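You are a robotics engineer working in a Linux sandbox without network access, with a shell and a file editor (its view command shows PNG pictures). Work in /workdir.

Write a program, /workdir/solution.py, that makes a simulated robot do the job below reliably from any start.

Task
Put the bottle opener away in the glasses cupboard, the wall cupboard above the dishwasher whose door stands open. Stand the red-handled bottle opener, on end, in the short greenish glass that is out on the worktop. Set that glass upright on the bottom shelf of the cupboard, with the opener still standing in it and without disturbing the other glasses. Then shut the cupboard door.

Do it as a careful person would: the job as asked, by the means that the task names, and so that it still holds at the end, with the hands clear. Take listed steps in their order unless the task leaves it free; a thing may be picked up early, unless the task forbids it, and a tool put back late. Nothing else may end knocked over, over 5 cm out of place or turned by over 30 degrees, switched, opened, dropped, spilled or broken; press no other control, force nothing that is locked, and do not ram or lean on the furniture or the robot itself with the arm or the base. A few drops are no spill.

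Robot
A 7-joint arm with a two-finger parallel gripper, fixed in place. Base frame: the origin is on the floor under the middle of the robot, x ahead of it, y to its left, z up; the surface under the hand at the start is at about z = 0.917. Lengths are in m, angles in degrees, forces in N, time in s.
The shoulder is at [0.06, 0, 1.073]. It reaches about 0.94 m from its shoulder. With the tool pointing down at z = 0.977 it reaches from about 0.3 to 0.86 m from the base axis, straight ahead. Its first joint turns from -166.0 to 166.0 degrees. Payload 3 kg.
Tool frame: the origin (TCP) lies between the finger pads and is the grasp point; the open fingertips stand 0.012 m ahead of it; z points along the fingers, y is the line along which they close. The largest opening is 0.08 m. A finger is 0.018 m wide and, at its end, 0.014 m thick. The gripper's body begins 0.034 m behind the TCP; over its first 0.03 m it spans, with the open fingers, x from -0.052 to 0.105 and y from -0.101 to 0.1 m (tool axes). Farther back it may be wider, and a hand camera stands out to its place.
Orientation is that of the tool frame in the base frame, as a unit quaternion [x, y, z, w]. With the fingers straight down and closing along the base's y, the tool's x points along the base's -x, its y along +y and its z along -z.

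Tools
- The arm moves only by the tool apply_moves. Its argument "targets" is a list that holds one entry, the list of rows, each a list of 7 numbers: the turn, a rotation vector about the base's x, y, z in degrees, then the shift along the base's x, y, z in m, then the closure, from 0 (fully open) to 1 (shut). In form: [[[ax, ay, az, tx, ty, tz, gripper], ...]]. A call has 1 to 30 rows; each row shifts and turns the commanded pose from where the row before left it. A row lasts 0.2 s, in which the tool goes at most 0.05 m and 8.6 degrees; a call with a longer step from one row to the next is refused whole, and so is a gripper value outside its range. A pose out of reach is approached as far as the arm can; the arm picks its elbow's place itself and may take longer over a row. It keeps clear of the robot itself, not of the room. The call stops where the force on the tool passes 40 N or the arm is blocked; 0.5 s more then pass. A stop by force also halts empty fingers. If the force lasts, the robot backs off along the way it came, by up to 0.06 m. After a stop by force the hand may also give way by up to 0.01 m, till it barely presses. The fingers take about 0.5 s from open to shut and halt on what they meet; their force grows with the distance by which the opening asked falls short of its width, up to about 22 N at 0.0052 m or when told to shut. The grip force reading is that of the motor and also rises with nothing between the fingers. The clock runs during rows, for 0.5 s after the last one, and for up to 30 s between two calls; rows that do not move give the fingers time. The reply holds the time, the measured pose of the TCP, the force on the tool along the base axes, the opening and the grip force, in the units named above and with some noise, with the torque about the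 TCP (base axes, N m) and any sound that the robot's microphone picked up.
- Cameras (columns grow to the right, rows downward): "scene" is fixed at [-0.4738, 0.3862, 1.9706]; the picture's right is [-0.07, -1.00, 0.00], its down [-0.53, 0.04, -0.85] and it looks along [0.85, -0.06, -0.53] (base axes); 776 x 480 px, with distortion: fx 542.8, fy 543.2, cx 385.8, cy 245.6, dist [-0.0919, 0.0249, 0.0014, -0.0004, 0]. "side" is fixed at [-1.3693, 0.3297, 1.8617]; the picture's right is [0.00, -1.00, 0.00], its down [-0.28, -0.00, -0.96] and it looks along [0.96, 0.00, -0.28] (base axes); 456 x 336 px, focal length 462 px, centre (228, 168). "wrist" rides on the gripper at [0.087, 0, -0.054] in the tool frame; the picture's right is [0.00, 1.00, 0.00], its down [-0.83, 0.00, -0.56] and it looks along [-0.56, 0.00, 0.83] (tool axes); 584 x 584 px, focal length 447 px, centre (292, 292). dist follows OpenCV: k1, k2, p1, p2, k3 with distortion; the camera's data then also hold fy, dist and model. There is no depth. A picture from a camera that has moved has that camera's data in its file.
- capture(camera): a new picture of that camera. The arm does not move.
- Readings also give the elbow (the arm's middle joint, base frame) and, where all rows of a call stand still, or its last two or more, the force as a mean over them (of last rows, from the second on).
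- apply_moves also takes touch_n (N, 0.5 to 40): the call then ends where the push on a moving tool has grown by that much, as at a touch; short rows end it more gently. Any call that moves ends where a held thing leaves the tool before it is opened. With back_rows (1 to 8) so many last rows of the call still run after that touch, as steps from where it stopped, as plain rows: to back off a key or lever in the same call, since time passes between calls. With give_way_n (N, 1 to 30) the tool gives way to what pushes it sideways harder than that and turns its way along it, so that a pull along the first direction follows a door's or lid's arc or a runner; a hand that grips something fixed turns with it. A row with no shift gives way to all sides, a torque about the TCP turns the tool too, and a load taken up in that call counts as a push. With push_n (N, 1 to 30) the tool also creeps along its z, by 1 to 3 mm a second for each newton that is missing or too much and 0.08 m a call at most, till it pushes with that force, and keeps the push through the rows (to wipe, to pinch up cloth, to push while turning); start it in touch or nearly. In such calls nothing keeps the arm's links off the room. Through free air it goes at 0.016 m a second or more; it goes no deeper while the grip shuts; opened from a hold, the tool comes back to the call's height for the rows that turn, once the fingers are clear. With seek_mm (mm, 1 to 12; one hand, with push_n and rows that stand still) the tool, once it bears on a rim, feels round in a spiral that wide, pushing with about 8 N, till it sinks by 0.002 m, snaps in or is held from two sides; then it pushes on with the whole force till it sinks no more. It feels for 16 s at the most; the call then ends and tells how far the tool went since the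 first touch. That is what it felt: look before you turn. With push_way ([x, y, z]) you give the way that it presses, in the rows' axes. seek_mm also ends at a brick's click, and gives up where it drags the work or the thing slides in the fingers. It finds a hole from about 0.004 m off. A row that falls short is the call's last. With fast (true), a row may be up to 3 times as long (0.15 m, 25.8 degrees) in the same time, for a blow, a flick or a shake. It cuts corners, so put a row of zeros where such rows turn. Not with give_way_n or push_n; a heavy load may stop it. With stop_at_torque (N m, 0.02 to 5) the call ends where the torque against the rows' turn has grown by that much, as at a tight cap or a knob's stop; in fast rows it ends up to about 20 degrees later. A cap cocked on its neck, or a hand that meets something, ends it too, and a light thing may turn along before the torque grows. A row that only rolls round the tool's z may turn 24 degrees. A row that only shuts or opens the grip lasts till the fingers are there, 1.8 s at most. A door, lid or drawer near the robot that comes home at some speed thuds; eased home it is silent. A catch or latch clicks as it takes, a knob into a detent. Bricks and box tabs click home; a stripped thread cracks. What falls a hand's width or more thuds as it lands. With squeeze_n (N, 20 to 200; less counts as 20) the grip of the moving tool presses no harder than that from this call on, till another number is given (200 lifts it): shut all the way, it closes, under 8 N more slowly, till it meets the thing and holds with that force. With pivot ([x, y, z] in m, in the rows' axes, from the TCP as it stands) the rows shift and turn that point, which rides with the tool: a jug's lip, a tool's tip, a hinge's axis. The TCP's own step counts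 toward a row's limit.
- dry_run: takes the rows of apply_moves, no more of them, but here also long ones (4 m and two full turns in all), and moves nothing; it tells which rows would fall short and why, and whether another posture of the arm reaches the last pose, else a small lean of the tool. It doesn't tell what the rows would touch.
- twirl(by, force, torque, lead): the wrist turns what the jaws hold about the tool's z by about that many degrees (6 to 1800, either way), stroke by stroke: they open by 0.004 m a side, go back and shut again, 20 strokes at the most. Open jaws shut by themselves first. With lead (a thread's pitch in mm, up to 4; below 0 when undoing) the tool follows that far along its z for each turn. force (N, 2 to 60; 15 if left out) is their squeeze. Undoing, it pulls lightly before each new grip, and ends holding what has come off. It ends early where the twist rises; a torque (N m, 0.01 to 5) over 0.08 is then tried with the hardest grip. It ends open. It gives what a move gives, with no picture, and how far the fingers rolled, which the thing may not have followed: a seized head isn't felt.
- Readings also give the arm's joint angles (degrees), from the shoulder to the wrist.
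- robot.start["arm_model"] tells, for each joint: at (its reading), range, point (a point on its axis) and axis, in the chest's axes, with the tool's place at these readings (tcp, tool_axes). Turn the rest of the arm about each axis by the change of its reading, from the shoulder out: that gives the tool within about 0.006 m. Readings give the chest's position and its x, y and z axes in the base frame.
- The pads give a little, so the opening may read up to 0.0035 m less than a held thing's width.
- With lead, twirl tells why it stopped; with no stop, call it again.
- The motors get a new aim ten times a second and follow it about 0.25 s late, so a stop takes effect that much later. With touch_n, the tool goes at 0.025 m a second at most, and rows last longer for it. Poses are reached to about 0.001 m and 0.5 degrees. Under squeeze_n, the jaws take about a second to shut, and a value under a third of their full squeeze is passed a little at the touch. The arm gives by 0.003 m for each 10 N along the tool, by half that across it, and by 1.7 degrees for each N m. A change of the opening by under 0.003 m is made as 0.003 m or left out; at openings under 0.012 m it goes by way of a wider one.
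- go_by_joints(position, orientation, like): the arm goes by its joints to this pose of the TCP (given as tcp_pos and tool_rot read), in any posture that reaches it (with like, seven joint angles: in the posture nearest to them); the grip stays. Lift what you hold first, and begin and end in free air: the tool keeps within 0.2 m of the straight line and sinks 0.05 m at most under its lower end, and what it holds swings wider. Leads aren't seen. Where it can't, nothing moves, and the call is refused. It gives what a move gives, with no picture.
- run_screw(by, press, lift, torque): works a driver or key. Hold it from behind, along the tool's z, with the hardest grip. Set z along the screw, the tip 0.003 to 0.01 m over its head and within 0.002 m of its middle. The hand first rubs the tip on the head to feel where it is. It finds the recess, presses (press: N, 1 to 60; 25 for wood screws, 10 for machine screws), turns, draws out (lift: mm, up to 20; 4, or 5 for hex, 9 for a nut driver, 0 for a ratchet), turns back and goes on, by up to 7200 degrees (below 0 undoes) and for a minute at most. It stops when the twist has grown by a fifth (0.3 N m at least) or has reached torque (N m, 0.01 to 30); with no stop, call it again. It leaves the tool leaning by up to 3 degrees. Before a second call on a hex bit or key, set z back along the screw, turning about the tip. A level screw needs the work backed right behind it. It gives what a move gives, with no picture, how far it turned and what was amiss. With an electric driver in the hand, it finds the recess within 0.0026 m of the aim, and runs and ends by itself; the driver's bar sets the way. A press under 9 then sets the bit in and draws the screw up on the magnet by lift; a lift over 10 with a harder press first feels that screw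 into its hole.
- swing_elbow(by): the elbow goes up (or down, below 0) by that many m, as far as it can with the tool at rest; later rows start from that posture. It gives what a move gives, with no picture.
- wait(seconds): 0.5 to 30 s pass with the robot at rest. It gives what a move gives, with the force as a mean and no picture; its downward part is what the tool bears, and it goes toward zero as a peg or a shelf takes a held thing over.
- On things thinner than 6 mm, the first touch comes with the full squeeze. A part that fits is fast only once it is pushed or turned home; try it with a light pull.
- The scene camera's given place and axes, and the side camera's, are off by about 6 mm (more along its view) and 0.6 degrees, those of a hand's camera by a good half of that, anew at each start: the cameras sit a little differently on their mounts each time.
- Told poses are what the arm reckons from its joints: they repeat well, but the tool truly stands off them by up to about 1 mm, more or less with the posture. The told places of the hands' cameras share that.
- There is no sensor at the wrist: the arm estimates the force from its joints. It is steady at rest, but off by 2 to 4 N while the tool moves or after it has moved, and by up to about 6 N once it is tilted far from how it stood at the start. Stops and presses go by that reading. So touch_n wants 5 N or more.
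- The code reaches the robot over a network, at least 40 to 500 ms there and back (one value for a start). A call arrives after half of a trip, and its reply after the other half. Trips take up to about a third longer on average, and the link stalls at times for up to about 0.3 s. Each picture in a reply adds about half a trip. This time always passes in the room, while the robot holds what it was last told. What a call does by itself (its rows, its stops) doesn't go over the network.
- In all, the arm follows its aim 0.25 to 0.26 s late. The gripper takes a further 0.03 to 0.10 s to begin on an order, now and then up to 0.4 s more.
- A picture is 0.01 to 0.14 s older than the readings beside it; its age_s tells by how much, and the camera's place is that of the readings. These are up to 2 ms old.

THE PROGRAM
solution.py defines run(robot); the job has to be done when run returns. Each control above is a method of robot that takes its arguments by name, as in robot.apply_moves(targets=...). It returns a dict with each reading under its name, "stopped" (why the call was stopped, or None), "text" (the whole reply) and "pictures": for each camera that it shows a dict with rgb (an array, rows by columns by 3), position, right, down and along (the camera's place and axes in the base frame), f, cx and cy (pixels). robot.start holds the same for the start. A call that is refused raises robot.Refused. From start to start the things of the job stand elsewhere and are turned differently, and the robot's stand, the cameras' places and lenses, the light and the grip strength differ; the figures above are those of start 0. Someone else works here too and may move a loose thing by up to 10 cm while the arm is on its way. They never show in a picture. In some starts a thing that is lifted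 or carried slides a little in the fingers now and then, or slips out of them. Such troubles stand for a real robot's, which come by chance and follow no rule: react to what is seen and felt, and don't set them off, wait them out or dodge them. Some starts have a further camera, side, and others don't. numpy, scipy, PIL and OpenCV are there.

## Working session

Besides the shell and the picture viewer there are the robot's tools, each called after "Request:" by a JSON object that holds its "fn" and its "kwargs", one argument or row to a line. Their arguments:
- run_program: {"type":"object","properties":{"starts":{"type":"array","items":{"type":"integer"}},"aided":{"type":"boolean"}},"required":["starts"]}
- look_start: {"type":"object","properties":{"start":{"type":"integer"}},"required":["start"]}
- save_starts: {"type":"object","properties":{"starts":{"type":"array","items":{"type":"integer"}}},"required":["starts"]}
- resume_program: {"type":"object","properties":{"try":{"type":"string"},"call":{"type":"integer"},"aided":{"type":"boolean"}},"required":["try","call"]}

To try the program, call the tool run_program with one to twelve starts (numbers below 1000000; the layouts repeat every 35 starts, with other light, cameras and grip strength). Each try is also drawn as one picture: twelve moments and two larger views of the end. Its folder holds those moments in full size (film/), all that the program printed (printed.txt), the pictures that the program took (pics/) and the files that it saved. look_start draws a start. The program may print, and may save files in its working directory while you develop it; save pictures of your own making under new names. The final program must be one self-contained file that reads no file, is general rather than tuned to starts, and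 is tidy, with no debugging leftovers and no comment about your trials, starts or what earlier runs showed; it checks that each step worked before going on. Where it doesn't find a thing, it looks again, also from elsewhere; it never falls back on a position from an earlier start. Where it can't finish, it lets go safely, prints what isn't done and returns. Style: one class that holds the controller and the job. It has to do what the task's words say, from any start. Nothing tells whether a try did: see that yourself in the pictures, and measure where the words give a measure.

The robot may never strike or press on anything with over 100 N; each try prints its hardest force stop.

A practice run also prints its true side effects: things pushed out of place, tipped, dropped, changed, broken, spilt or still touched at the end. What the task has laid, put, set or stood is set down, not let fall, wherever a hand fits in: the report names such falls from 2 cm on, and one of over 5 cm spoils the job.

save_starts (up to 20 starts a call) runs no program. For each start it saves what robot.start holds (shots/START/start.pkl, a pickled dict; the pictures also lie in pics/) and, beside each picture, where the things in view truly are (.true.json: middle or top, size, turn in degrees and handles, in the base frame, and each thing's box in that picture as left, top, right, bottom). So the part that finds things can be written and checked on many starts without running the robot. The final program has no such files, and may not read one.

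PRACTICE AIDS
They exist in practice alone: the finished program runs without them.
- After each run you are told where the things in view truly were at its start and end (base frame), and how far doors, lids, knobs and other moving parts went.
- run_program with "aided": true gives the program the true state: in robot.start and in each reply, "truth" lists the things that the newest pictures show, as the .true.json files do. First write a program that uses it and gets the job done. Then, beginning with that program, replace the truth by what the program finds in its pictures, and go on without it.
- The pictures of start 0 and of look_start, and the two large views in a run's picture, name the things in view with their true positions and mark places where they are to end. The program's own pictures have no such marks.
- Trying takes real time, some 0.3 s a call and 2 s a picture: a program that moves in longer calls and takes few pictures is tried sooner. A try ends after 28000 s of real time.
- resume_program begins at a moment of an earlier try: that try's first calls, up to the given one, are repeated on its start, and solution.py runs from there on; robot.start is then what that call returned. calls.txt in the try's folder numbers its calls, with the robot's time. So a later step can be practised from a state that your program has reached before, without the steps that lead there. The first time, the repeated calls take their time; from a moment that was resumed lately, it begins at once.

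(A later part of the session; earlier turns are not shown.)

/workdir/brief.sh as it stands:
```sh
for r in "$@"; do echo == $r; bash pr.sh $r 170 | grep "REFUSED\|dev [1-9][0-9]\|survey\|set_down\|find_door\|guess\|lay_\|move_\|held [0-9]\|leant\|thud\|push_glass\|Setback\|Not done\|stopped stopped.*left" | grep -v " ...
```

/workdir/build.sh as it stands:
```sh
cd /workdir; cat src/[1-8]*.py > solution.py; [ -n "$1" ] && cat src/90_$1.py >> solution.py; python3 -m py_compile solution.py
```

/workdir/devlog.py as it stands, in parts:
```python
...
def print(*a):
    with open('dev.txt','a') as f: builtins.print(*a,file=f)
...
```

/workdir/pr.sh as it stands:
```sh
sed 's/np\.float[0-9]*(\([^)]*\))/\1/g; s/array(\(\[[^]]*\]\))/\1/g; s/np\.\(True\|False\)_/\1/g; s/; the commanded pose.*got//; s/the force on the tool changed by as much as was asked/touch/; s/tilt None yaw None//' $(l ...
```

```bash
cd /workdir; cat t_plan.py; python3 - <<'E'
import re,glob,numpy as np
np.set_printoptions(precision=2,suppress=True,linewidth=200)
rim=[];bad=[];st=[];fs=[];ly=[]
for f in sorted(glob.glob('runs/01[6-9]_*/dev.txt')):
    if 'start54' in f: continue
    for l in open(f):
        l=l.replace('array','').replace('np.float64','').replace('np.float32','')
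        v=[float(x) for x in re.findall(r'-?\d+\.?\d*(?:e-?\d+)?',l)]
        if 'find_rims' in l and len(v)==10 and abs(v[-1])<5:
            (rim if np.hypot(v[-3],v[-2])<6 else bad).append((v[1],f[5:16],v[0]))
        if 'find_standing_opener' in l and 'None' not in l: st.append((v[1],f[5:16],v[0]))
        if 'find_lying_opener' in l and 'None' not in l: ly.append((v[1],round(np.hypot(v[2],v[3])),v[5]))
print('true rims',len(rim),sorted(rim)[:10]);print('false rims',sorted(bad)[-8:])
print('standing',len(st),sorted(st)[:30]);print('lying',len(ly),sorted(ly)[:25])
E
```

```text
import sys;sys.path.insert(0,'/workdir')
import mock,numpy as np,devlog,time,inspect,truth,glob,json
np.set_printoptions(precision=3,suppress=True,linewidth=200)
S=mock.load();import os;V=os.environ.get('V')
class M(S.Job):
    def setup(s,start,seed):
        t=truth.things(start);s.TB=devlog.truth_frame(t);K=lambda p:S.apply(s.TB,p);s.notes=[]
        c=K(t['bottle opener']['centre']);w=S.unit((c-K(t['bottle opener']['handles'][0]))*(1,1,0));g=K(t['green glass']['centre'])
        if seed:
            r=np.random.default_rng(seed*100+start)
            while True:
                c2,g2=[p+S.heading(r.uniform(0,360))*r.uniform(0,.1) for p in (c,g)];w=S.heading(r.uniform(0,360))
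                L=c2+np.linspace(-.07,.07,9)[:,None]*w
                if np.linalg.norm((L-g2)[:,:2],axis=1).min()>.07 and L[:,0].min()>-.28 and L[:,1].min()>-.6 and g2[0]>-.25 and -.56<g2[1]<-.06 and np.linalg.norm(g2[:2]-(.127,-.018))>.15: break
            c,g=c2,g2
        s.O=[S.place(*(c-w*.048)[:2],S.OPENER_AXIS),w];s.G=S.place(*g[:2],S.WORKTOP);s.L=None;s.D=62.
        s.T=[K(x['centre']) for f in glob.glob(f'shots/{start}/pics/*.true.json') for x in json.load(open(f))['things'] if x['name']=='water glass']
    def calibrate_camera(s): pass
    def find_kitchen_roughly(s): s.base=s.TB;s.note_door(62.,8)
    def picture(s): return None
    def see_glass(s,p,near,span):
        if s.glass is not None and s.glass[2]>1.2: s.G=s.glass
        s.glass=s.G;s.lean=s.L;return True
    def find_opener(s): s.opener=s.O
    def check_grip(s): pass
    def check_glass(s,f): pass
    def set_fingers(s,*c):
        who=inspect.stack()[1].function
        s.robot.floor={'pick_opener':.021,'take_glass':.067}.get(who,0) if c[-1]==1 else 0
        return super().set_fingers(*c)
    def set_down(s,pose,b): s.glide(pose,.003);return True
    def creep(s,g): s.glide(g)
    def sweep(s,p,pace,touch=None):
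        who=[f.function for f in inspect.stack()[1:4]]
        if touch==12 and 'push_door' in who[0]: s.clicked=True
        try: return super().sweep(p,pace,touch and -1)
        except RuntimeError: s.notes.append('!'+'/'.join(who));raise
    def jump(s,q): s.jumps+=1;return super().jump(q)
    def reach(s,P):
        n=super().reach(P);d=s.travel(s.posture,P[n])
        if d>4: s.notes.append('off %.0f in %s'%(d,'/'.join(f.function for f in inspect.stack()[1:4])))
        if not S.plain(P[n])[0]: s.notes.append('odd in %s'%'/'.join(f.function for f in inspect.stack()[1:4]))
        return n
    def lay_opener(s): super().lay_opener();s.O=s.opener;s.notes.append('LAID')
    def release(s):
        if inspect.stack()[1].function=='stand_opener':
            s.L=S.azimuth_of(s.tool[:3,2]);s.notes.append('lean %.0f pitch %.0f'%(s.L,np.degrees(np.arcsin(-s.tool[2,2]))))
        super().release()
    def push_glass_in(s): super().push_glass_in();s.notes.append('PUSHED to %.3f'%s.glass[0])
    def push_door(s): super().push_door();s.D=0.
    def take_glass(s,l): super().take_glass(l);s.notes.append('grasp %.0f %.0f'%(S.azimuth_of(l[:3,2]),np.degrees(np.arcsin(-l[2,2]))))
    def move_glass(s): super().move_glass();s.G=s.glass;s.notes.append('MOVED %s'%s.G[:2])
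    def find_door(s):
        S.edge_score=lambda p,e,poses:1.5-np.abs(-S.azimuth_of(poses[:,:3,0])-s.D)
        super().find_door()
    def route(s,goals):
        try: return super().route(goals)
        except RuntimeError:
            s.notes.append('NOWAY '+'/'.join(f.function for f in inspect.stack()[2:6]))
            if V:
                E=np.vstack([s.posture,goals]);g=s.gaps(E,s.room(),s.hand)
                for q,r in zip(E[:4],g): print(q.round(),[(int(i),round(float(r[i]),3)) for i in np.argsort(r)[:5]],S.agility(S.link_frames(s.base,q)))
            raise
    def follow(s,way):
        if V: s.dbg=(s.posture,way)
        super().follow(way)
        if V and s.travel(s.posture,way[-1])>25:
            print('cut from',s.dbg[0].round(),'at',s.posture.round(),S.plain(s.posture),'way',np.round(way),S.plain(np.array(way)));l=np.linspace(s.posture,way[0],9);r=s.track(S.link_frames(s.base,l[1:])[:,-1]);print(S.plain(l),s.clearance(l,s.room(),s.hand),s.clearance(r,s.room(),s.hand),S.agility(S.link_frames(s.base,r)),s.gaps(r,s.room(),s.hand).argmin(1))
        if s.travel(s.posture,way[-1])>25: s.notes.append('(cut in %s)'%'/'.join(f.function for f in inspect.stack()[2:5]))
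    def check_shelf(s): s.notes.append('at %s'%s.glass[:2]);super().check_shelf()
for a in sys.argv[1:]:
    seed,start=([0]+[int(x) for x in a.split(':')])[-2:]
    m=mock.Mock(S,start);t=time.time();j=M(m);j.setup(start,seed);j.jumps=0
    S.search=lambda *a:(np.zeros(3),9)
    S.edge_score=lambda p,e,poses:np.ones(1)
    S.find_rims=lambda *a:[(1,p) for p in j.T]
    S.print=lambda *a:j.notes.append(' '.join(a)[:50] if not a[0].startswith('Done') else 'ok')
    j.work();print(a,'calls',m.calls,'jumps',j.jumps,'path %.0f'%j.travel(np.diff(m.hist,axis=0),0).sum(),'t %.0f'%(time.time()-t),' | '.join(j.notes),flush=True)
true rims 419 [(0.16, '018_start42', 24.0), (0.17, '018_start41', 57.0), (0.21, '018_start41', 37.0), (0.22, '016_start22', 16.0), (0.22, '019_start57', 16.0), (0.24, '016_start18', 15.0), (0.24, '018_start41', 46.0), (0.24, '019_start53', 35.0), (0.25, '019_start53', 17.0), (0.26, '017_start25', 18.0)]
false rims [(0.21, '017_start33', 13.0), (0.22, '016_start21', 14.0), (0.22, '016_start7/', 14.0), (0.22, '019_start53', 24.0), (0.23, '016_start16', 18.0), (0.23, '019_start51', 16.0), (0.24, '016_start18', 20.0), (0.44, '019_start56', 15.0)]
standing 375 [(0.78, '016_start7/', 70.0), (0.8, '018_start42', 98.0), (0.83, '016_start18', 56.0), (0.83, '017_start35', 48.0), (0.83, '018_start43', 58.0), (0.83, '018_start47', 39.0), (0.85, '016_start15', 114.0), (0.85, '016_start23', 60.0), (0.85, '017_start34', 62.0), (0.85, '018_start40', 72.0), (0.86, '018_start40', 67.0), (0.86, '019_start58', 64.0), (0.87, '016_start19', 48.0), (0.87, '016_start21', 45.0), (0.87, '016_start4/', 39.0), (0.87, '018_start43', 60.0), (0.87, '018_start61', 79.0), (0.87, '019_start51', 48.0), (0.87, '019_start53', 59.0), (0.87, '019_start57', 59.0), (0.87, '019_start57', 67.0), (0.88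, '016_start11', 56.0), (0.88, '016_start15', 87.0), (0.88, '016_start15', 106.0), (0.88, '016_start15', 108.0), (0.88, '016_start18', 67.0), (0.88, '016_start18', 71.0), (0.88, '016_start18', 75.0), (0.88, '017_start28', 52.0), (0.88, '017_start35', 50.0)]
lying 138 [(0.7, 0, -1.1), (0.74, 5, 0.1), (0.75, 45, 178.6), (0.77, 1, 2.5), (0.78, 1, 3.8), (0.85, 12, 3.1), (0.86, 9, -176.3), (0.88, 2, 6.1), (0.9, 39, -3.6), (0.91, 6, 0.2), (0.93, 5, -9.9), (0.95, 3, 2.4), (0.96, 1, 1.9), (0.96, 2, 5.7), (0.96, 5, 2.7), (0.97, 2, -0.4), (0.97, 5, -4.2), (1.0, 2, 0.7), (1.01, 1, -2.2), (1.01, 2, -1.0), (1.01, 3, 4.4), (1.02, 0, -0.7), (1.02, 0, 2.5), (1.02, 1, 1.7), (1.02, 2, 1.5)]
```

```bash
cd /workdir && export OMP_NUM_THREADS=1 OPENBLAS_NUM_THREADS=1 MALLOC_TRIM_THRESHOLD_=2000000000 MALLOC_MMAP_THRESHOLD_=1000000000 && bash pr.sh runs/019_start56 200 | sed -n 8,22p; sed -i 's/s.note_door(62.,8)/s.note_door(62.,10)/' t_plan.py; (timeout 560 python3 t_plan.py $(seq 0 17) > m0.txt 2>&1 & timeout 560 python3 t_plan.py $(seq 18 34) > m1.txt 2>&1; wait); cat m0.txt m1.txt | sed 's/lean [-0-9]* pitch [-0-9]* | grasp [-0-9]* [0-9]* | //' | cut -c1-170
```

```text
< 10 survey ('err at shelf', [1.8, 3.4], 'yaw', -0.08, 'door', 61.5)
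    14 find_rims ([0.42, 0.23, 0.19], [ 0.015, -0.159,  0.99 ], [-1.4, -5.5,  0. ])
    14 find_standing_opener (0.0, None, -36)
    15 find_rims ([0.46, -1.0, -1.0], [ 0.082, -0.509,  0.914], [  65.2, -356. ,  -75.5])
    15 find_rims ([-0.0, -1.0, -1.0], [ 0.215, -0.613,  0.914], [ 199.1, -459.8,  -75.5])
    15 find_lying_opener (1.1, [ 0. , -4.2,  1. ], -0.5)
    15 find_rims ([0.44, 0.12, 0.08], [ 0.015, -0.16 ,  0.99 ], [-1.4, -6.5,  0. ])
    15 find_standing_opener (0.0, None, -36)
< 15 plan_carry ('az', -7.0, 'spot', [ 0.086, -0.449,  1.428], -10.0, 'pitch', 14.0)
> 15 pick_opener t 23.4
    20 find_rims ([0.58, -1.0, -1.0], [ 0.085, -0.51 ,  0.914], [  68.3, -356.5,  -75.5])
    20 find_rims ([0.12, -1.0, -1.0], [ 0.211, -0.6  ,  0.914], [ 194.7, -446.2,  -75.5])
    20 find_lying_opener (1.13, [ 1. , -1.2,  1. ], -1.6)
    20 find_rims ([0.0, 0.0, 0.0], [-0.085, -0.26 ,  0.99 ], [-101.4, -106.5,    0. ])
   held 25 bottle opener [-2.1  0.3  7.1] -5.1 w 0.022
0 calls 56 jumps 20 path 1021 t 22 at [ 0.092 -0.45 ] | ok
1 calls 49 jumps 15 path 944 t 20 at [ 0.092 -0.45 ] | ok
2 calls 75 jumps 25 path 1347 t 40 LAID | at [ 0.092 -0.45 ] | NOWAY reach/push_door/push_door/shut_door | Setback: the arm finds no clear way. | ok
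3 calls 56 jumps 19 path 1273 t 19 at [ 0.092 -0.45 ] | ok
4 calls 52 jumps 19 path 991 t 20 at [ 0.082 -0.45 ] | ok
5 calls 59 jumps 23 path 1328 t 22 at [ 0.092 -0.45 ] | ok
6 calls 58 jumps 21 path 1210 t 22 at [ 0.092 -0.45 ] | ok
7 calls 59 jumps 17 path 1388 t 18 at [ 0.037 -0.44 ] | off 13 in go/push_glass_in/push_glass_in | odd in go/push_glass_in/push_glass_in | PUSHED to 0.084 | at [ 0.084 -0
8 calls 57 jumps 24 path 1074 t 26 at [ 0.092 -0.45 ] | ok
9 calls 62 jumps 22 path 1251 t 22 at [ 0.092 -0.46 ] | ok
10 calls 59 jumps 27 path 1215 t 26 at [ 0.092 -0.45 ] | ok
11 calls 65 jumps 23 path 1547 t 24 at [ 0.092 -0.45 ] | ok
12 calls 53 jumps 22 path 1161 t 23 at [ 0.092 -0.45 ] | ok
13 calls 48 jumps 13 path 936 t 18 at [ 0.092 -0.45 ] | ok
14 calls 57 jumps 25 path 1139 t 24 at [ 0.092 -0.45 ] | ok
15 calls 55 jumps 19 path 954 t 20 at [ 0.092 -0.45 ] | ok
16 calls 49 jumps 13 path 1064 t 20 at [ 0.092 -0.45 ] | ok
17 calls 56 jumps 20 path 1137 t 18 at [ 0.092 -0.45 ] | ok
18 calls 55 jumps 19 path 969 t 20 at [ 0.092 -0.45 ] | ok
19 calls 58 jumps 18 path 1015 t 21 at [ 0.092 -0.45 ] | ok
20 calls 50 jumps 17 path 1006 t 18 at [ 0.092 -0.44 ] | ok
21 calls 49 jumps 17 path 995 t 20 at [ 0.092 -0.45 ] | ok
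22 calls 57 jumps 22 path 1077 t 22 at [ 0.092 -0.45 ] | ok
23 calls 53 jumps 20 path 1084 t 21 at [ 0.092 -0.45 ] | ok
24 calls 54 jumps 24 path 1177 t 20 at [ 0.092 -0.45 ] | ok
25 calls 57 jumps 25 path 1155 t 22 at [ 0.092 -0.45 ] | ok
26 calls 81 jumps 31 path 1499 t 38 LAID | at [ 0.092 -0.45 ] | ok
27 calls 61 jumps 25 path 1354 t 20 at [ 0.092 -0.44 ] | ok
28 calls 55 jumps 19 path 1054 t 21 at [ 0.092 -0.45 ] | ok
29 calls 50 jumps 13 path 895 t 21 at [ 0.092 -0.45 ] | ok
30 calls 54 jumps 23 path 1254 t 19 at [ 0.092 -0.45 ] | ok
31 calls 59 jumps 26 path 1305 t 24 at [ 0.092 -0.44 ] | ok
32 calls 53 jumps 18 path 981 t 19 at [ 0.092 -0.45 ] | ok
33 calls 56 jumps 22 path 1135 t 19 at [ 0.092 -0.45 ] | ok
34 calls 60 jumps 20 path 1296 t 18 at [ 0.068 -0.45 ] | off 7 in go/push_glass_in/push_glass_in | odd in go/push_glass_in/push_glass_in | PUSHED to 0.092 | at [ 0.092 -0
```

```bash
cd /workdir && rm -rf src_v6; cp -r src src_v6; ./build.sh; awk 'length>110{print FILENAME": "FNR": "length}' solution.py; ./build.sh dev
```

```text
(no output)
```

Request:
{"fn": "run_program", "kwargs": {
  "starts": [54,165,183,105,147,157,198,102,103,190,160,174],
  "aided": true
}}

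```text
start 54: the program ran to its end; ended at 188 s after 86 calls; force stops 0; side effects: none; picture: runs/025_start54/film.png
truly, at the start (base frame, m): bottle opener middle [0.492, 0.327, 0.922], turned -151.0 degrees; green glass middle [0.338, 0.499, 0.95], turned 81.0 degrees; glasses cupboard bottom shelf top [0.696, 0.462, 1.364], turned -90.0 degrees; glasses cupboard door middle [0.278, 0.611, 1.705], turned to 62.0 degrees (shut 0.0, open 105.0); back left burner cap middle [0.655, 0.005, 0.94], turned -90.0 degrees; back left pan support middle [0.655, 0.005, 0.938], turned -90.0 degrees; front left burner cap middle [0.415, -0.02, 0.94], turned -90.0 degrees; front left pan support middle [0.415, -0.02, 0.938], turned -90.0 degrees; back right burner cap middle [0.665, -0.3, 0.94], turned -90.0 degrees; water glass middle [0.75, 0.308, 1.412], turned -90.0 degrees; front right burner cap middle [0.47, -0.31, 0.94], turned -90.0 degrees; back right pan support middle [0.665, -0.3, 0.938], turned -90.0 degrees; front right pan support middle [0.47, -0.31, 0.938], turned -90.0 degrees
truly, at the end (base frame, m): bottle opener middle [0.635, 0.308, 1.435], turned -155.0 degrees; green glass middle [0.624, 0.302, 1.404], turned 84.0 degrees; glasses cupboard door middle [0.539, 0.462, 1.705], turned to -0.0 degrees (shut 0.0, open 105.0); tall glass middle [0.62, 0.327, 1.67], turned -88.0 degrees; tall glass middle [0.622, 0.242, 1.67], turned -99.0 degrees; water glass middle [0.75, 0.308, 1.412], turned -90.0 degrees
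truly, parts that move: glasses cupboard door turns from 0 (shut) to 105 (open) degrees: 62 at the start, -0 to 62 on the way, -0 at the end; oven function knob turns from 0 (shut) to 180 (open) degrees: 0 at the start, 0 to 0 on the way, 0 at the end
Done: the glass stands in the shut cupboard with the opener in it.

start 165: the program ran to its end; ended at 169 s after 75 calls; force stops 0; side effects: none; picture: runs/025_start165/film.png
truly, at the start (base frame, m): bottle opener middle [0.207, -0.427, 0.922], turned -57.0 degrees; green glass middle [0.537, -0.427, 0.95], turned -169.0 degrees; glasses cupboard bottom shelf top [0.462, -0.696, 1.364], turned -180.0 degrees; glasses cupboard door middle [0.611, -0.278, 1.705], turned to 62.0 degrees (shut 0.0, open 105.0)
truly, at the end (base frame, m): bottle opener middle [0.299, -0.639, 1.435], turned 85.0 degrees; green glass middle [0.299, -0.627, 1.404], turned -174.0 degrees; glasses cupboard door middle [0.462, -0.539, 1.705], turned to -0.0 degrees (shut 0.0, open 105.0); tall glass middle [0.327, -0.62, 1.67], turned -178.0 degrees; tall glass middle [0.242, -0.622, 1.67], turned 171.0 degrees
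truly, parts that move: glasses cupboard door turns from 0 (shut) to 105 (open) degrees: 62 at the start, -0 to 62 on the way, -0 at the end; oven function knob turns from 0 (shut) to 180 (open) degrees: 0 at the start, 0 to 0 on the way, 0 at the end; gas hob front left knob turns from 0 (shut) to 160 (open) degrees: 0 at the start, 0 to 0 on the way, 0 at the end; gas hob back left knob turns from 0 (shut) to 160 (open) degrees: 0 at the start, 0 to 0 on the way, 0 at the end
Done: the glass stands in the shut cupboard with the opener in it.

start 183: the program ran to its end; ended at 218 s after 91 calls; force stops 0; side effects: none; picture: runs/025_start183/film.png
truly, at the start (base frame, m): bottle opener middle [0.639, -0.327, 0.922], turned 88.0 degrees; green glass middle [0.703, -0.195, 0.95], turned -14.0 degrees; glasses cupboard door middle [0.629, 0.164, 1.705], turned to 62.0 degrees (shut 0.0, open 105.0); water glass middle [0.798, -0.157, 1.412], turned -120.0 degrees; water glass middle [0.863, -0.085, 1.412], turned -127.0 degrees; tall glass middle [0.67, -0.277, 1.67], turned -133.0 degrees; tall glass middle [0.736, -0.212, 1.67], turned -126.0 degrees; tall glass middle [0.804, -0.146, 1.67], turned -134.0 degrees
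truly, at the end (base frame, m): bottle opener middle [0.665, -0.312, 1.435], turned 125.0 degrees; green glass middle [0.656, -0.302, 1.404], turned 1.0 degrees; glasses cupboard door middle [0.707, -0.125, 1.705], turned to -0.0 degrees (shut 0.0, open 105.0)
truly, parts that move: glasses cupboard door turns from 0 (shut) to 105 (open) degrees: 62 at the start, -0 to 62 on the way, -0 at the end; left grease filter turns from 0 (shut) to 70 (open) degrees: 0.2 at the start, 0.2 to 0.2 on the way, 0.2 at the end; gas hob front left knob turns from 0 (shut) to 160 (open) degrees: 0 at the start, 0 to 0 on the way, 0 at the end
Done: the glass stands in the shut cupboard with the opener in it.

start 105: the program ran to its end; ended at 168 s after 80 calls; force stops 0; side effects: none; picture: runs/025_start105/film.png
truly, at the start (base frame, m): bottle opener middle [0.463, 0.274, 0.922], turned 153.0 degrees; green glass middle [0.503, 0.437, 0.95], turned 8.0 degrees; glasses cupboard bottom shelf top [0.696, 0.462, 1.364], turned -90.0 degrees; glasses cupboard door middle [0.278, 0.611, 1.705], turned to 62.0 degrees (shut 0.0, open 105.0); back left burner cap middle [0.655, 0.005, 0.94], turned -90.0 degrees; front left burner cap middle [0.415, -0.02, 0.94], turned -90.0 degrees; back left pan support middle [0.655, 0.005, 0.938], turned -90.0 degrees; front left pan support middle [0.415, -0.02, 0.938], turned -90.0 degrees; front right burner cap middle [0.47, -0.31, 0.94], turned -90.0 degrees; back right burner cap middle [0.665, -0.3, 0.94], turned -90.0 degrees; front right pan support middle [0.47, -0.31, 0.938], turned -90.0 degrees; back right pan support middle [0.665, -0.3, 0.938], turned -90.0 degrees
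truly, at the end (base frame, m): bottle opener middle [0.634, 0.305, 1.435], turned -168.0 degrees; green glass middle [0.621, 0.301, 1.404], turned 12.0 degrees; glasses cupboard bottom shelf top [0.696, 0.462, 1.364], turned -90.0 degrees; glasses cupboard door middle [0.539, 0.462, 1.705], turned to -0.0 degrees (shut 0.0, open 105.0); tall glass middle [0.62, 0.327, 1.67], turned -88.0 degrees; tall glass middle [0.621, 0.42, 1.67], turned -81.0 degrees; tall glass middle [0.622, 0.242, 1.67], turned -99.0 degrees
truly, parts that move: glasses cupboard door turns from 0 (shut) to 105 (open) degrees: 62 at the start, -0 to 62 on the way, -0 at the end; oven function knob turns from 0 (shut) to 180 (open) degrees: 0 at the start, 0 to 0 on the way, 0 at the end
Done: the glass stands in the shut cupboard with the opener in it.

start 147: the program ran to its end; ended at 199 s after 87 calls; force stops 0; side effects: none; picture: runs/025_start147/film.png
truly, at the start (base frame, m): bottle opener middle [0.722, -0.014, 0.922], turned 22.0 degrees; green glass middle [0.685, 0.29, 0.95], turned -115.0 degrees; glasses cupboard bottom shelf top [1.046, 0.212, 1.364], turned -90.0 degrees; glasses cupboard door middle [0.628, 0.361, 1.705], turned to 62.0 degrees (shut 0.0, open 105.0)
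truly, at the end (base frame, m): bottle opener middle [0.967, 0.067, 1.435], turned -85.0 degrees; green glass middle [0.969, 0.054, 1.404], turned -115.0 degrees; glasses cupboard bottom shelf top [1.046, 0.212, 1.364], turned -90.0 degrees; glasses cupboard door middle [0.889, 0.212, 1.705], turned to -0.0 degrees (shut 0.0, open 105.0); water glass middle [0.975, 0.313, 1.412], turned -75.0 degrees; tall glass middle [0.97, 0.077, 1.67], turned -88.0 degrees; tall glass middle [0.971, 0.17, 1.67], turned -81.0 degrees; tall glass middle [0.972, -0.008, 1.67], turned -99.0 degrees; tall glass middle [0.972, 0.265, 1.67], turned -89.0 degrees; water glass middle [0.97, 0.41, 1.412], turned -82.0 degrees; water glass middle [1.1, 0.201, 1.412], turned -90.0 degrees
truly, parts that move: glasses cupboard door turns from 0 (shut) to 105 (open) degrees: 62 at the start, -0 to 62 on the way, -0 at the end
Done: the glass stands in the shut cupboard with the opener in it.

start 157: the program ran to its end; ended at 206 s after 91 calls; force stops 0; side effects: none; picture: runs/025_start157/film.png
truly, at the start (base frame, m): bottle opener middle [0.494, -0.273, 0.922], turned -123.0 degrees; green glass middle [0.708, -0.289, 0.95], turned -149.0 degrees; glasses cupboard door middle [0.558, 0.094, 1.705], turned to 62.0 degrees (shut 0.0, open 105.0)
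truly, at the end (base frame, m): bottle opener middle [0.594, -0.38, 1.435], turned 122.0 degrees; green glass middle [0.587, -0.369, 1.404], turned -136.0 degrees; glasses cupboard door middle [0.637, -0.196, 1.705], turned to -0.0 degrees (shut 0.0, open 105.0); water glass middle [0.708, -0.247, 1.412], turned -120.0 degrees; water glass middle [0.772, -0.175, 1.412], turned -127.0 degrees; tall glass middle [0.665, -0.283, 1.67], turned -126.0 degrees; tall glass middle [0.733, -0.217, 1.67], turned -134.0 degrees
truly, parts that move: glasses cupboard door turns from 0 (shut) to 105 (open) degrees: 62 at the start, -0 to 62 on the way, -0 at the end
Setback: what was held has slipped out.
Done: the glass stands in the shut cupboard with the opener in it.

start 198: the program ran to its end; ended at 211 s after 97 calls; force stops 0; side effects: none; picture: runs/025_start198/film.png
truly, at the start (base frame, m): bottle opener middle [0.39, -0.135, 0.922], turned -67.0 degrees; green glass middle [0.796, -0.1, 0.95], turned 96.0 degrees; glasses cupboard door middle [0.629, 0.164, 1.705], turned to 62.0 degrees (shut 0.0, open 105.0); tall glass middle [0.736, -0.212, 1.67], turned -126.0 degrees; tall glass middle [0.67, -0.277, 1.67], turned -133.0 degrees; tall glass middle [0.804, -0.146, 1.67], turned -134.0 degrees
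truly, at the end (base frame, m): bottle opener middle [0.666, -0.306, 1.435], turned 155.0 degrees; green glass middle [0.654, -0.301, 1.404], turned 104.0 degrees; glasses cupboard door middle [0.707, -0.125, 1.705], turned to -0.0 degrees (shut 0.0, open 105.0); tall glass middle [0.611, -0.339, 1.67], turned -144.0 degrees
truly, parts that move: glasses cupboard door turns from 0 (shut) to 105 (open) degrees: 62 at the start, -0 to 62 on the way, -0 at the end; oven function knob turns from 0 (shut) to 180 (open) degrees: 0 at the start, 0 to 0 on the way, 0 at the end
Done: the glass stands in the shut cupboard with the opener in it.

start 102: the program ran to its end; ended at 188 s after 80 calls; force stops 0; side effects: none; picture: runs/025_start102/film.png
truly, at the start (base frame, m): bottle opener middle [0.512, 0.177, 0.922], turned 59.0 degrees; green glass middle [0.564, 0.465, 0.95], turned 114.0 degrees; glasses cupboard door middle [0.278, 0.511, 1.705], turned to 62.0 degrees (shut 0.0, open 105.0); tall glass middle [0.622, 0.142, 1.67], turned -99.0 degrees; front left burner cap middle [0.415, -0.12, 0.94], turned -90.0 degrees; front left pan support middle [0.415, -0.12, 0.938], turned -90.0 degrees; tall glass middle [0.62, 0.227, 1.67], turned -88.0 degrees; back left burner cap middle [0.655, -0.095, 0.94], turned -90.0 degrees
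truly, at the end (base frame, m): bottle opener middle [0.616, 0.187, 1.433], turned 46.0 degrees; green glass middle [0.628, 0.199, 1.404], turned 153.0 degrees; glasses cupboard door middle [0.539, 0.362, 1.705], turned to -0.0 degrees (shut 0.0, open 105.0); tall glass middle [0.62, 0.227, 1.67], turned -88.0 degrees; tall glass middle [0.622, 0.142, 1.67], turned -99.0 degrees
truly, parts that move: glasses cupboard door turns from 0 (shut) to 105 (open) degrees: 62 at the start, -0 to 62 on the way, -0 at the end
Done: the glass stands in the shut cupboard with the opener in it.

start 103: the program ran to its end; ended at 175 s after 78 calls; force stops 0; side effects: none; picture: runs/025_start103/film.png
truly, at the start (base frame, m): bottle opener middle [0.492, 0.2, 0.922], turned -42.0 degrees; green glass middle [0.543, 0.363, 0.95], turned -47.0 degrees; glasses cupboard door middle [0.378, 0.411, 1.705], turned to 62.0 degrees (shut 0.0, open 105.0); tall glass middle [0.722, 0.042, 1.67], turned -99.0 degrees; water glass middle [0.725, 0.35, 1.412], turned -75.0 degrees; tall glass middle [0.72, 0.127, 1.67], turned -88.0 degrees; front left burner cap middle [0.515, -0.22, 0.94], turned -90.0 degrees; front left pan support middle [0.515, -0.22, 0.938], turned -90.0 degrees; tall glass middle [0.721, 0.22, 1.67], turned -81.0 degrees; back left burner cap middle [0.755, -0.195, 0.94], turned -90.0 degrees
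truly, at the end (base frame, m): bottle opener middle [0.736, 0.099, 1.435], turned 170.0 degrees; green glass middle [0.724, 0.101, 1.404], turned -69.0 degrees; glasses cupboard door middle [0.639, 0.262, 1.705], turned to -0.0 degrees (shut 0.0, open 105.0); water glass middle [0.725, 0.35, 1.412], turned -75.0 degrees; tall glass middle [0.72, 0.127, 1.67], turned -88.0 degrees; tall glass middle [0.721, 0.22, 1.67], turned -81.0 degrees; water glass middle [0.72, 0.447, 1.412], turned -82.0 degrees; tall glass middle [0.722, 0.315, 1.67], turned -89.0 degrees
truly, parts that move: glasses cupboard door turns from 0 (shut) to 105 (open) degrees: 62 at the start, -0 to 62 on the way, -0 at the end
Done: the glass stands in the shut cupboard with the opener in it.

start 190: the program ran to its end; ended at 181 s after 80 calls; force stops 0; side effects: none; picture: runs/025_start190/film.png
truly, at the start (base frame, m): bottle opener middle [0.502, -0.205, 0.922], turned 84.0 degrees; green glass middle [0.653, 0.001, 0.95], turned 32.0 degrees; glasses cupboard door middle [0.629, 0.164, 1.705], turned to 62.0 degrees (shut 0.0, open 105.0); water glass middle [0.848, -0.067, 1.412], turned -120.0 degrees; water glass middle [0.913, 0.005, 1.412], turned -127.0 degrees; water glass middle [0.928, -0.164, 1.412], turned -135.0 degrees; water glass middle [0.998, -0.093, 1.412], turned -135.0 degrees
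truly, at the end (base frame, m): glasses cupboard door middle [0.707, -0.125, 1.705], turned to 0.0 degrees (shut 0.0, open 105.0)
truly, parts that move: glasses cupboard door turns from 0 (shut) to 105 (open) degrees: 62 at the start, 0 to 62 on the way, 0 at the end
Done: the glass stands in the shut cupboard with the opener in it.

start 160: the program ran to its end; ended at 168 s after 70 calls; force stops 0; side effects: none; picture: runs/025_start160/film.png
truly, at the start (base frame, m): bottle opener middle [0.467, -0.241, 0.922], turned 15.0 degrees; green glass middle [0.651, -0.272, 0.95], turned 97.0 degrees; glasses cupboard door middle [0.629, 0.164, 1.705], turned to 62.0 degrees (shut 0.0, open 105.0)
truly, at the end (base frame, m): bottle opener middle [0.658, -0.305, 1.435], turned 122.0 degrees; green glass middle [0.651, -0.295, 1.404], turned 122.0 degrees; glasses cupboard door middle [0.707, -0.125, 1.705], turned to -0.0 degrees (shut 0.0, open 105.0)
truly, parts that move: glasses cupboard door turns from 0 (shut) to 105 (open) degrees: 62 at the start, -0 to 62 on the way, -0 at the end; left grease filter turns from 0 (shut) to 70 (open) degrees: 0.2 at the start, 0.2 to 0.2 on the way, 0.2 at the end; gas hob front left knob turns from 0 (shut) to 160 (open) degrees: 0 at the start, 0 to 0 on the way, 0 at the end; gas hob back left knob turns from 0 (shut) to 160 (open) degrees: 0 at the start, 0 to 0 on the way, 0 at the end
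Done: the glass stands in the shut cupboard with the opener in it.

start 174: the program ran to its end; ended at 181 s after 81 calls; force stops 0; side effects: none; picture: runs/025_start174/film.png
truly, at the start (base frame, m): bottle opener middle [0.704, 0.287, 0.922], turned 175.0 degrees; green glass middle [0.732, 0.049, 0.95], turned 113.0 degrees; glasses cupboard bottom shelf top [0.996, 0.262, 1.364], turned -90.0 degrees; glasses cupboard door middle [0.578, 0.411, 1.705], turned to 62.0 degrees (shut 0.0, open 105.0); front left burner cap middle [0.715, -0.22, 0.94], turned -90.0 degrees; front left pan support middle [0.715, -0.22, 0.938], turned -90.0 degrees
truly, at the end (base frame, m): bottle opener middle [0.939, 0.103, 1.435], turned 167.0 degrees; green glass middle [0.926, 0.105, 1.404], turned 141.0 degrees; glasses cupboard door middle [0.839, 0.262, 1.705], turned to -0.0 degrees (shut 0.0, open 105.0)
truly, parts that move: glasses cupboard door turns from 0 (shut) to 105 (open) degrees: 62 at the start, -0 to 62 on the way, -0 at the end; left grease filter turns from 0 (shut) to 70 (open) degrees: 0.2 at the start, 0.2 to 0.2 on the way, 0.2 at the end
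Done: the glass stands in the shut cupboard with the opener in it.
```

```bash
cd /workdir; export OMP_NUM_THREADS=1 OPENBLAS_NUM_THREADS=1; for r in runs/025_*; do echo $r $(bash pr.sh $r 200 | grep -m1 search) $(bash pr.sh $r 200 | grep "survey" | cut -c1-80) $(grep held_opener $r/dev.txt | awk '{print $3}'); done; bash brief.sh runs/025_* | grep -v "survey\|REFUSED" ; bash pr.sh runs/025_start102 200 | sed -n '/stand_opener/,$p' | grep -v find_rims
```

```text
runs/025_start102 5 search ([ 0.0021, 0.001 , -0.0014], 7.601848) < 16 survey ('err at shelf', [-1.9, 2.6], 'yaw', 0.63, 'door', 61.0) 0.92
runs/025_start103 5 search ([-0.0043, 0.005 , 0.0007], 7.6440163) < 16 survey ('err at shelf', [0.7, 3.5], 'yaw', 0.04, 'door', 61.75) 0.94
runs/025_start105 5 search ([-0.0022, -0.0005, -0.0005], 7.6820827) < 14 survey ('err at shelf', [3.7, 2.6], 'yaw', -0.64, 'door', 61.75) 0.94
runs/025_start147 5 search ([-0.0002, -0.0044, -0.004 ], 7.6063824) < 16 survey ('err at shelf', [ 0.4, -0.6], 'yaw', 0.08, 'door', 61.25) 0.94
runs/025_start157 5 search ([0.0018, 0.0006, 0.0022], 7.6534734) < 16 survey ('err at shelf', [ 1.6, -1.9], 'yaw', 0.82, 'door', 60.75) 0.94
runs/025_start160 5 search ([-0.0033, -0.0027, 0.0043], 7.68818) < 13 survey ('err at shelf', [3.4, 2.7], 'yaw', 0.02, 'door', 61.0) 0.94
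runs/025_start165 5 search ([ 0.0069, -0.0032, -0.0107], 7.594616) < 19 survey ('err at shelf', [-2.2, 3.3], 'yaw', 0.12, 'door', 61.75) 0.89
runs/025_start174 5 search ([ 0.0011, -0.0006, -0.0011], 7.4052095) < 16 survey ('err at shelf', [-0.2, -2.1], 'yaw', 0.36, 'door', 61.5) 0.93
runs/025_start183 5 search ([-0.0047, 0.0003, -0.0002], 7.636262) < 16 survey ('err at shelf', [-1.4, 2.5], 'yaw', -0.3, 'door', 61.75) 0.94
runs/025_start190 5 search ([ 0.0018, 0.0039, -0.0002], 7.669351) < 16 survey ('err at shelf', [-1.2, 2.1], 'yaw', 0.21, 'door', 61.75) 0.86
runs/025_start198 5 search ([ 0.0064, -0.003 , -0.0067], 7.7367363) < 15 survey ('err at shelf', [0.6, 2.7], 'yaw', -0.12, 'door', 61.75) 0.95
runs/025_start54 5 search ([-0.0022, -0.0031, -0.0009], 7.7330112) < 15 survey ('err at shelf', [2.9, 1.2], 'yaw', -0.68, 'door', 61.25) 0.94
== runs/025_start102
   held 33 bottle opener [ 2.3 -0.2  4.8] 17.8 w 0.0221
   held 35 bottle opener [ 2.4 -0.6  3.6] 27.6 w 0.0221
   held 42 bottle opener [ 2.6 -0.   3.1] 30.6 w 0.0221
   held 58 green glass [-16.7  -0.5  12.2] 3.0 w 0.068
== runs/025_start103
  call 15 go_by_joints t 28.7 stopped None dev 32.7 F [2.9, -0.3, -0.1] w 0.0799 []
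   held 32 bottle opener [ 2.4 -0.8  4.4] 18.3 w 0.022
== runs/025_start105
   held 34 bottle opener [3.1 0.8 4.1] 17.9 w 0.022
< 80 find_door (-1.25, -0.0)
== runs/025_start147
   held 31 bottle opener [ 3.3 -0.1  4.7] 17.8 w 0.0219
> 67 push_glass_in t 140.3
== runs/025_start157
< 13 find_door (60.75, 62.0)
   held 33 bottle opener [ 1.6 -0.2  4.3] 10.1 w 0.0219
   held 34 bottle opener [ 1.3 -0.1  3.6] 13.7 w 0.0219
   held 36 bottle opener [ 1.1 -0.3  3.2] 16.7 w 0.0219
   held 38 bottle opener [ 1.2 -0.1  2.9] 19.3 w 0.0219
  call 54 apply_moves t 111.1 stopped stopped in row 5: the held thing left the tool; the commanded pose is now the measured one 
Setback: what was held has slipped out.
== runs/025_start160
   held 27 bottle opener [-2.1  1.   6.8] -4.8 w 0.0218
< 70 find_door (-1.0, -0.0)
== runs/025_start165
   held 31 bottle opener [ 0.6 -0.1  6.9] 2.1 w 0.022
== runs/025_start174
   held 33 bottle opener [2.3 0.1 2.9] 2.2 w 0.0222
   held 36 bottle opener [2.6 0.6 2.6] 5.3 w 0.0222
> 63 push_glass_in t 126.9
  call 72 go_by_joints t 149.8 stopped None dev 17.2 F [-0.5, -0.5, -4.9] w 0.0 []
  call 73 go_by_joints t 151.4 stopped None dev 15.2 F [0.2, -1.0, -4.9] w 0.0 []
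== runs/025_start183
   held 38 bottle opener [4.2 0.1 4.3] 17.9 w 0.0221
   held 51 bottle opener [ 4.4 -0.4  6.3] 17.0 w 0.0221
  call 90 go_by_joints t 217.1 stopped None dev 29.3 F [0.0, -0.6, -1.1] w 0.0 []
== runs/025_start190
   held 34 bottle opener [ 2.  -0.3  4.4] 10.4 w 0.0223
  call 68 go_by_joints t 146.7 stopped None dev 26.1 F [-4.8, -0.9, 2.1] w 0.0 []
== runs/025_start198
   held 48 bottle opener [0.6 0.3 4.8] 10.3 w 0.0223
== runs/025_start54
   held 34 bottle opener [ 3.8 -0.   4.7] 18.0 w 0.022
   held 61 green glass [-16.    0.    9.4] 8.0 w 0.0677
   held 63 green glass [-10.9   0.7   8.7] 12.0 w 0.0668
< 64 set_down (True, [-0.5,  1. , -6.3])
> 68 push_glass_in t 138.2
> 34 stand_opener t 67.8
   held 35 bottle opener [ 2.4 -0.6  3.6] 27.6 w 0.0221
    39 held_opener_match 0.92
   held 42 bottle opener [ 2.6 -0.   3.1] 30.6 w 0.0221
  call 43 apply_moves t 90.9 stopped stopped in row 26: touch dev 0.0 F [2.8, -4.9, -1.3] w 0.0221 []
   truth 43 green glass [0.566, 0.462, 0.95] tilt 0 yaw 113.0 
< 43 set_down (True, [-0.3,  0.3, -0. ])
   truth 44 bottle opener [0.565, 0.461, 0.987] tilt 98 yaw 3.0 
   truth 45 bottle opener [0.55, 0.461, 0.979] tilt 117 yaw 4.0 
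    46 find_standing_opener (0.91, 188.0, -175)
> 46 shelve_glass t 95.7
< 46 plan_carry ('az', -38.0, 'spot', [ 0.086, -0.45 ,  1.428], 0.0, 'pitch', 14.0)
    50 find_standing_opener (0.93, 184.0, -175)
    52 find_standing_opener (0.92, 182.0, -175)
    54 find_standing_opener (0.97, 179.0, -175)
   held 55 green glass [-20.9  -0.1  13.8] 0.0 w 0.0686
    57 find_standing_opener (0.97, 183.0, -175)
   truth 58 green glass [0.416, 0.15, 1.041] tilt 3 yaw 110.0 
   held 58 green glass [-16.7  -0.5  12.2] 3.0 w 0.068
    59 find_standing_opener (0.98, 179.0, -171)
    61 find_standing_opener (0.95, 213.0, -141)
  call 63 apply_moves t 141.1 stopped stopped in row 10: touch dev 0.0 F [6.0, -6.5, -3.8] w 0.068 []
   truth 63 green glass [0.628, 0.199, 1.405] tilt 1 yaw 153.0 
< 63 set_down (True, [-0.8, -0.5, -3.9])
> 66 check_shelf t 147.7
    67 find_standing_opener (0.78, 282.0, -131)
> 67 push_door t 147.7
  call 70 go_by_joints t 157.4 stopped None dev 0.4 F [7.0, -8.2, -3.6] w 0.0 []
  call 71 go_by_joints REFUSED [  84.    8.   23.  136. -114.  132.  -24.]
   truth 74 glasses cupboard door [0.355, 0.422, 1.705]  38.8
   truth 75 glasses cupboard door [0.468, 0.369, 1.705]  14.0
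  call 76 apply_moves t 182.3 stopped None dev 0.0 F [5.9, -6.5, -2.8] w 0.0 ['heard: click']
   truth 76 glasses cupboard door [0.539, 0.362, 1.705]  -0.0
  call 78 go_by_joints REFUSED [  82.  -38.   -3.  153. -120.  115.  -77.]
< 80 find_door (-0.5, -0.0)
Done: the glass stands in the shut cupboard with the opener in it.
real time 319
```

```bash
cd /workdir && ./build.sh && tail -20 solution.py && wc -l solution.py && grep -n "devlog\|open(\|pickle\|truth" solution.py; ls runs | tail -15
```

```text
            self.leave_glass()
        elif self.closure:
            self.release()

    def work(self):
        for _ in range(12):
            try:
                self.let_go()
                self.go_on()
                print("Done: the glass stands in the shut cupboard with the opener in it.")
                return
            except Setback as trouble:
                print(f"Setback: {trouble}.")
        with suppress(Setback):
            self.let_go()
        print("Not done:", "; ".join(self.undone) + ".")


def run(robot):
    Job(robot).work()
1524 solution.py
019_start56
019_start57
019_start58
025_start102
025_start103
025_start105
025_start147
025_start157
025_start160
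025_start165
025_start174
025_start183
025_start190
025_start198
025_start54
```

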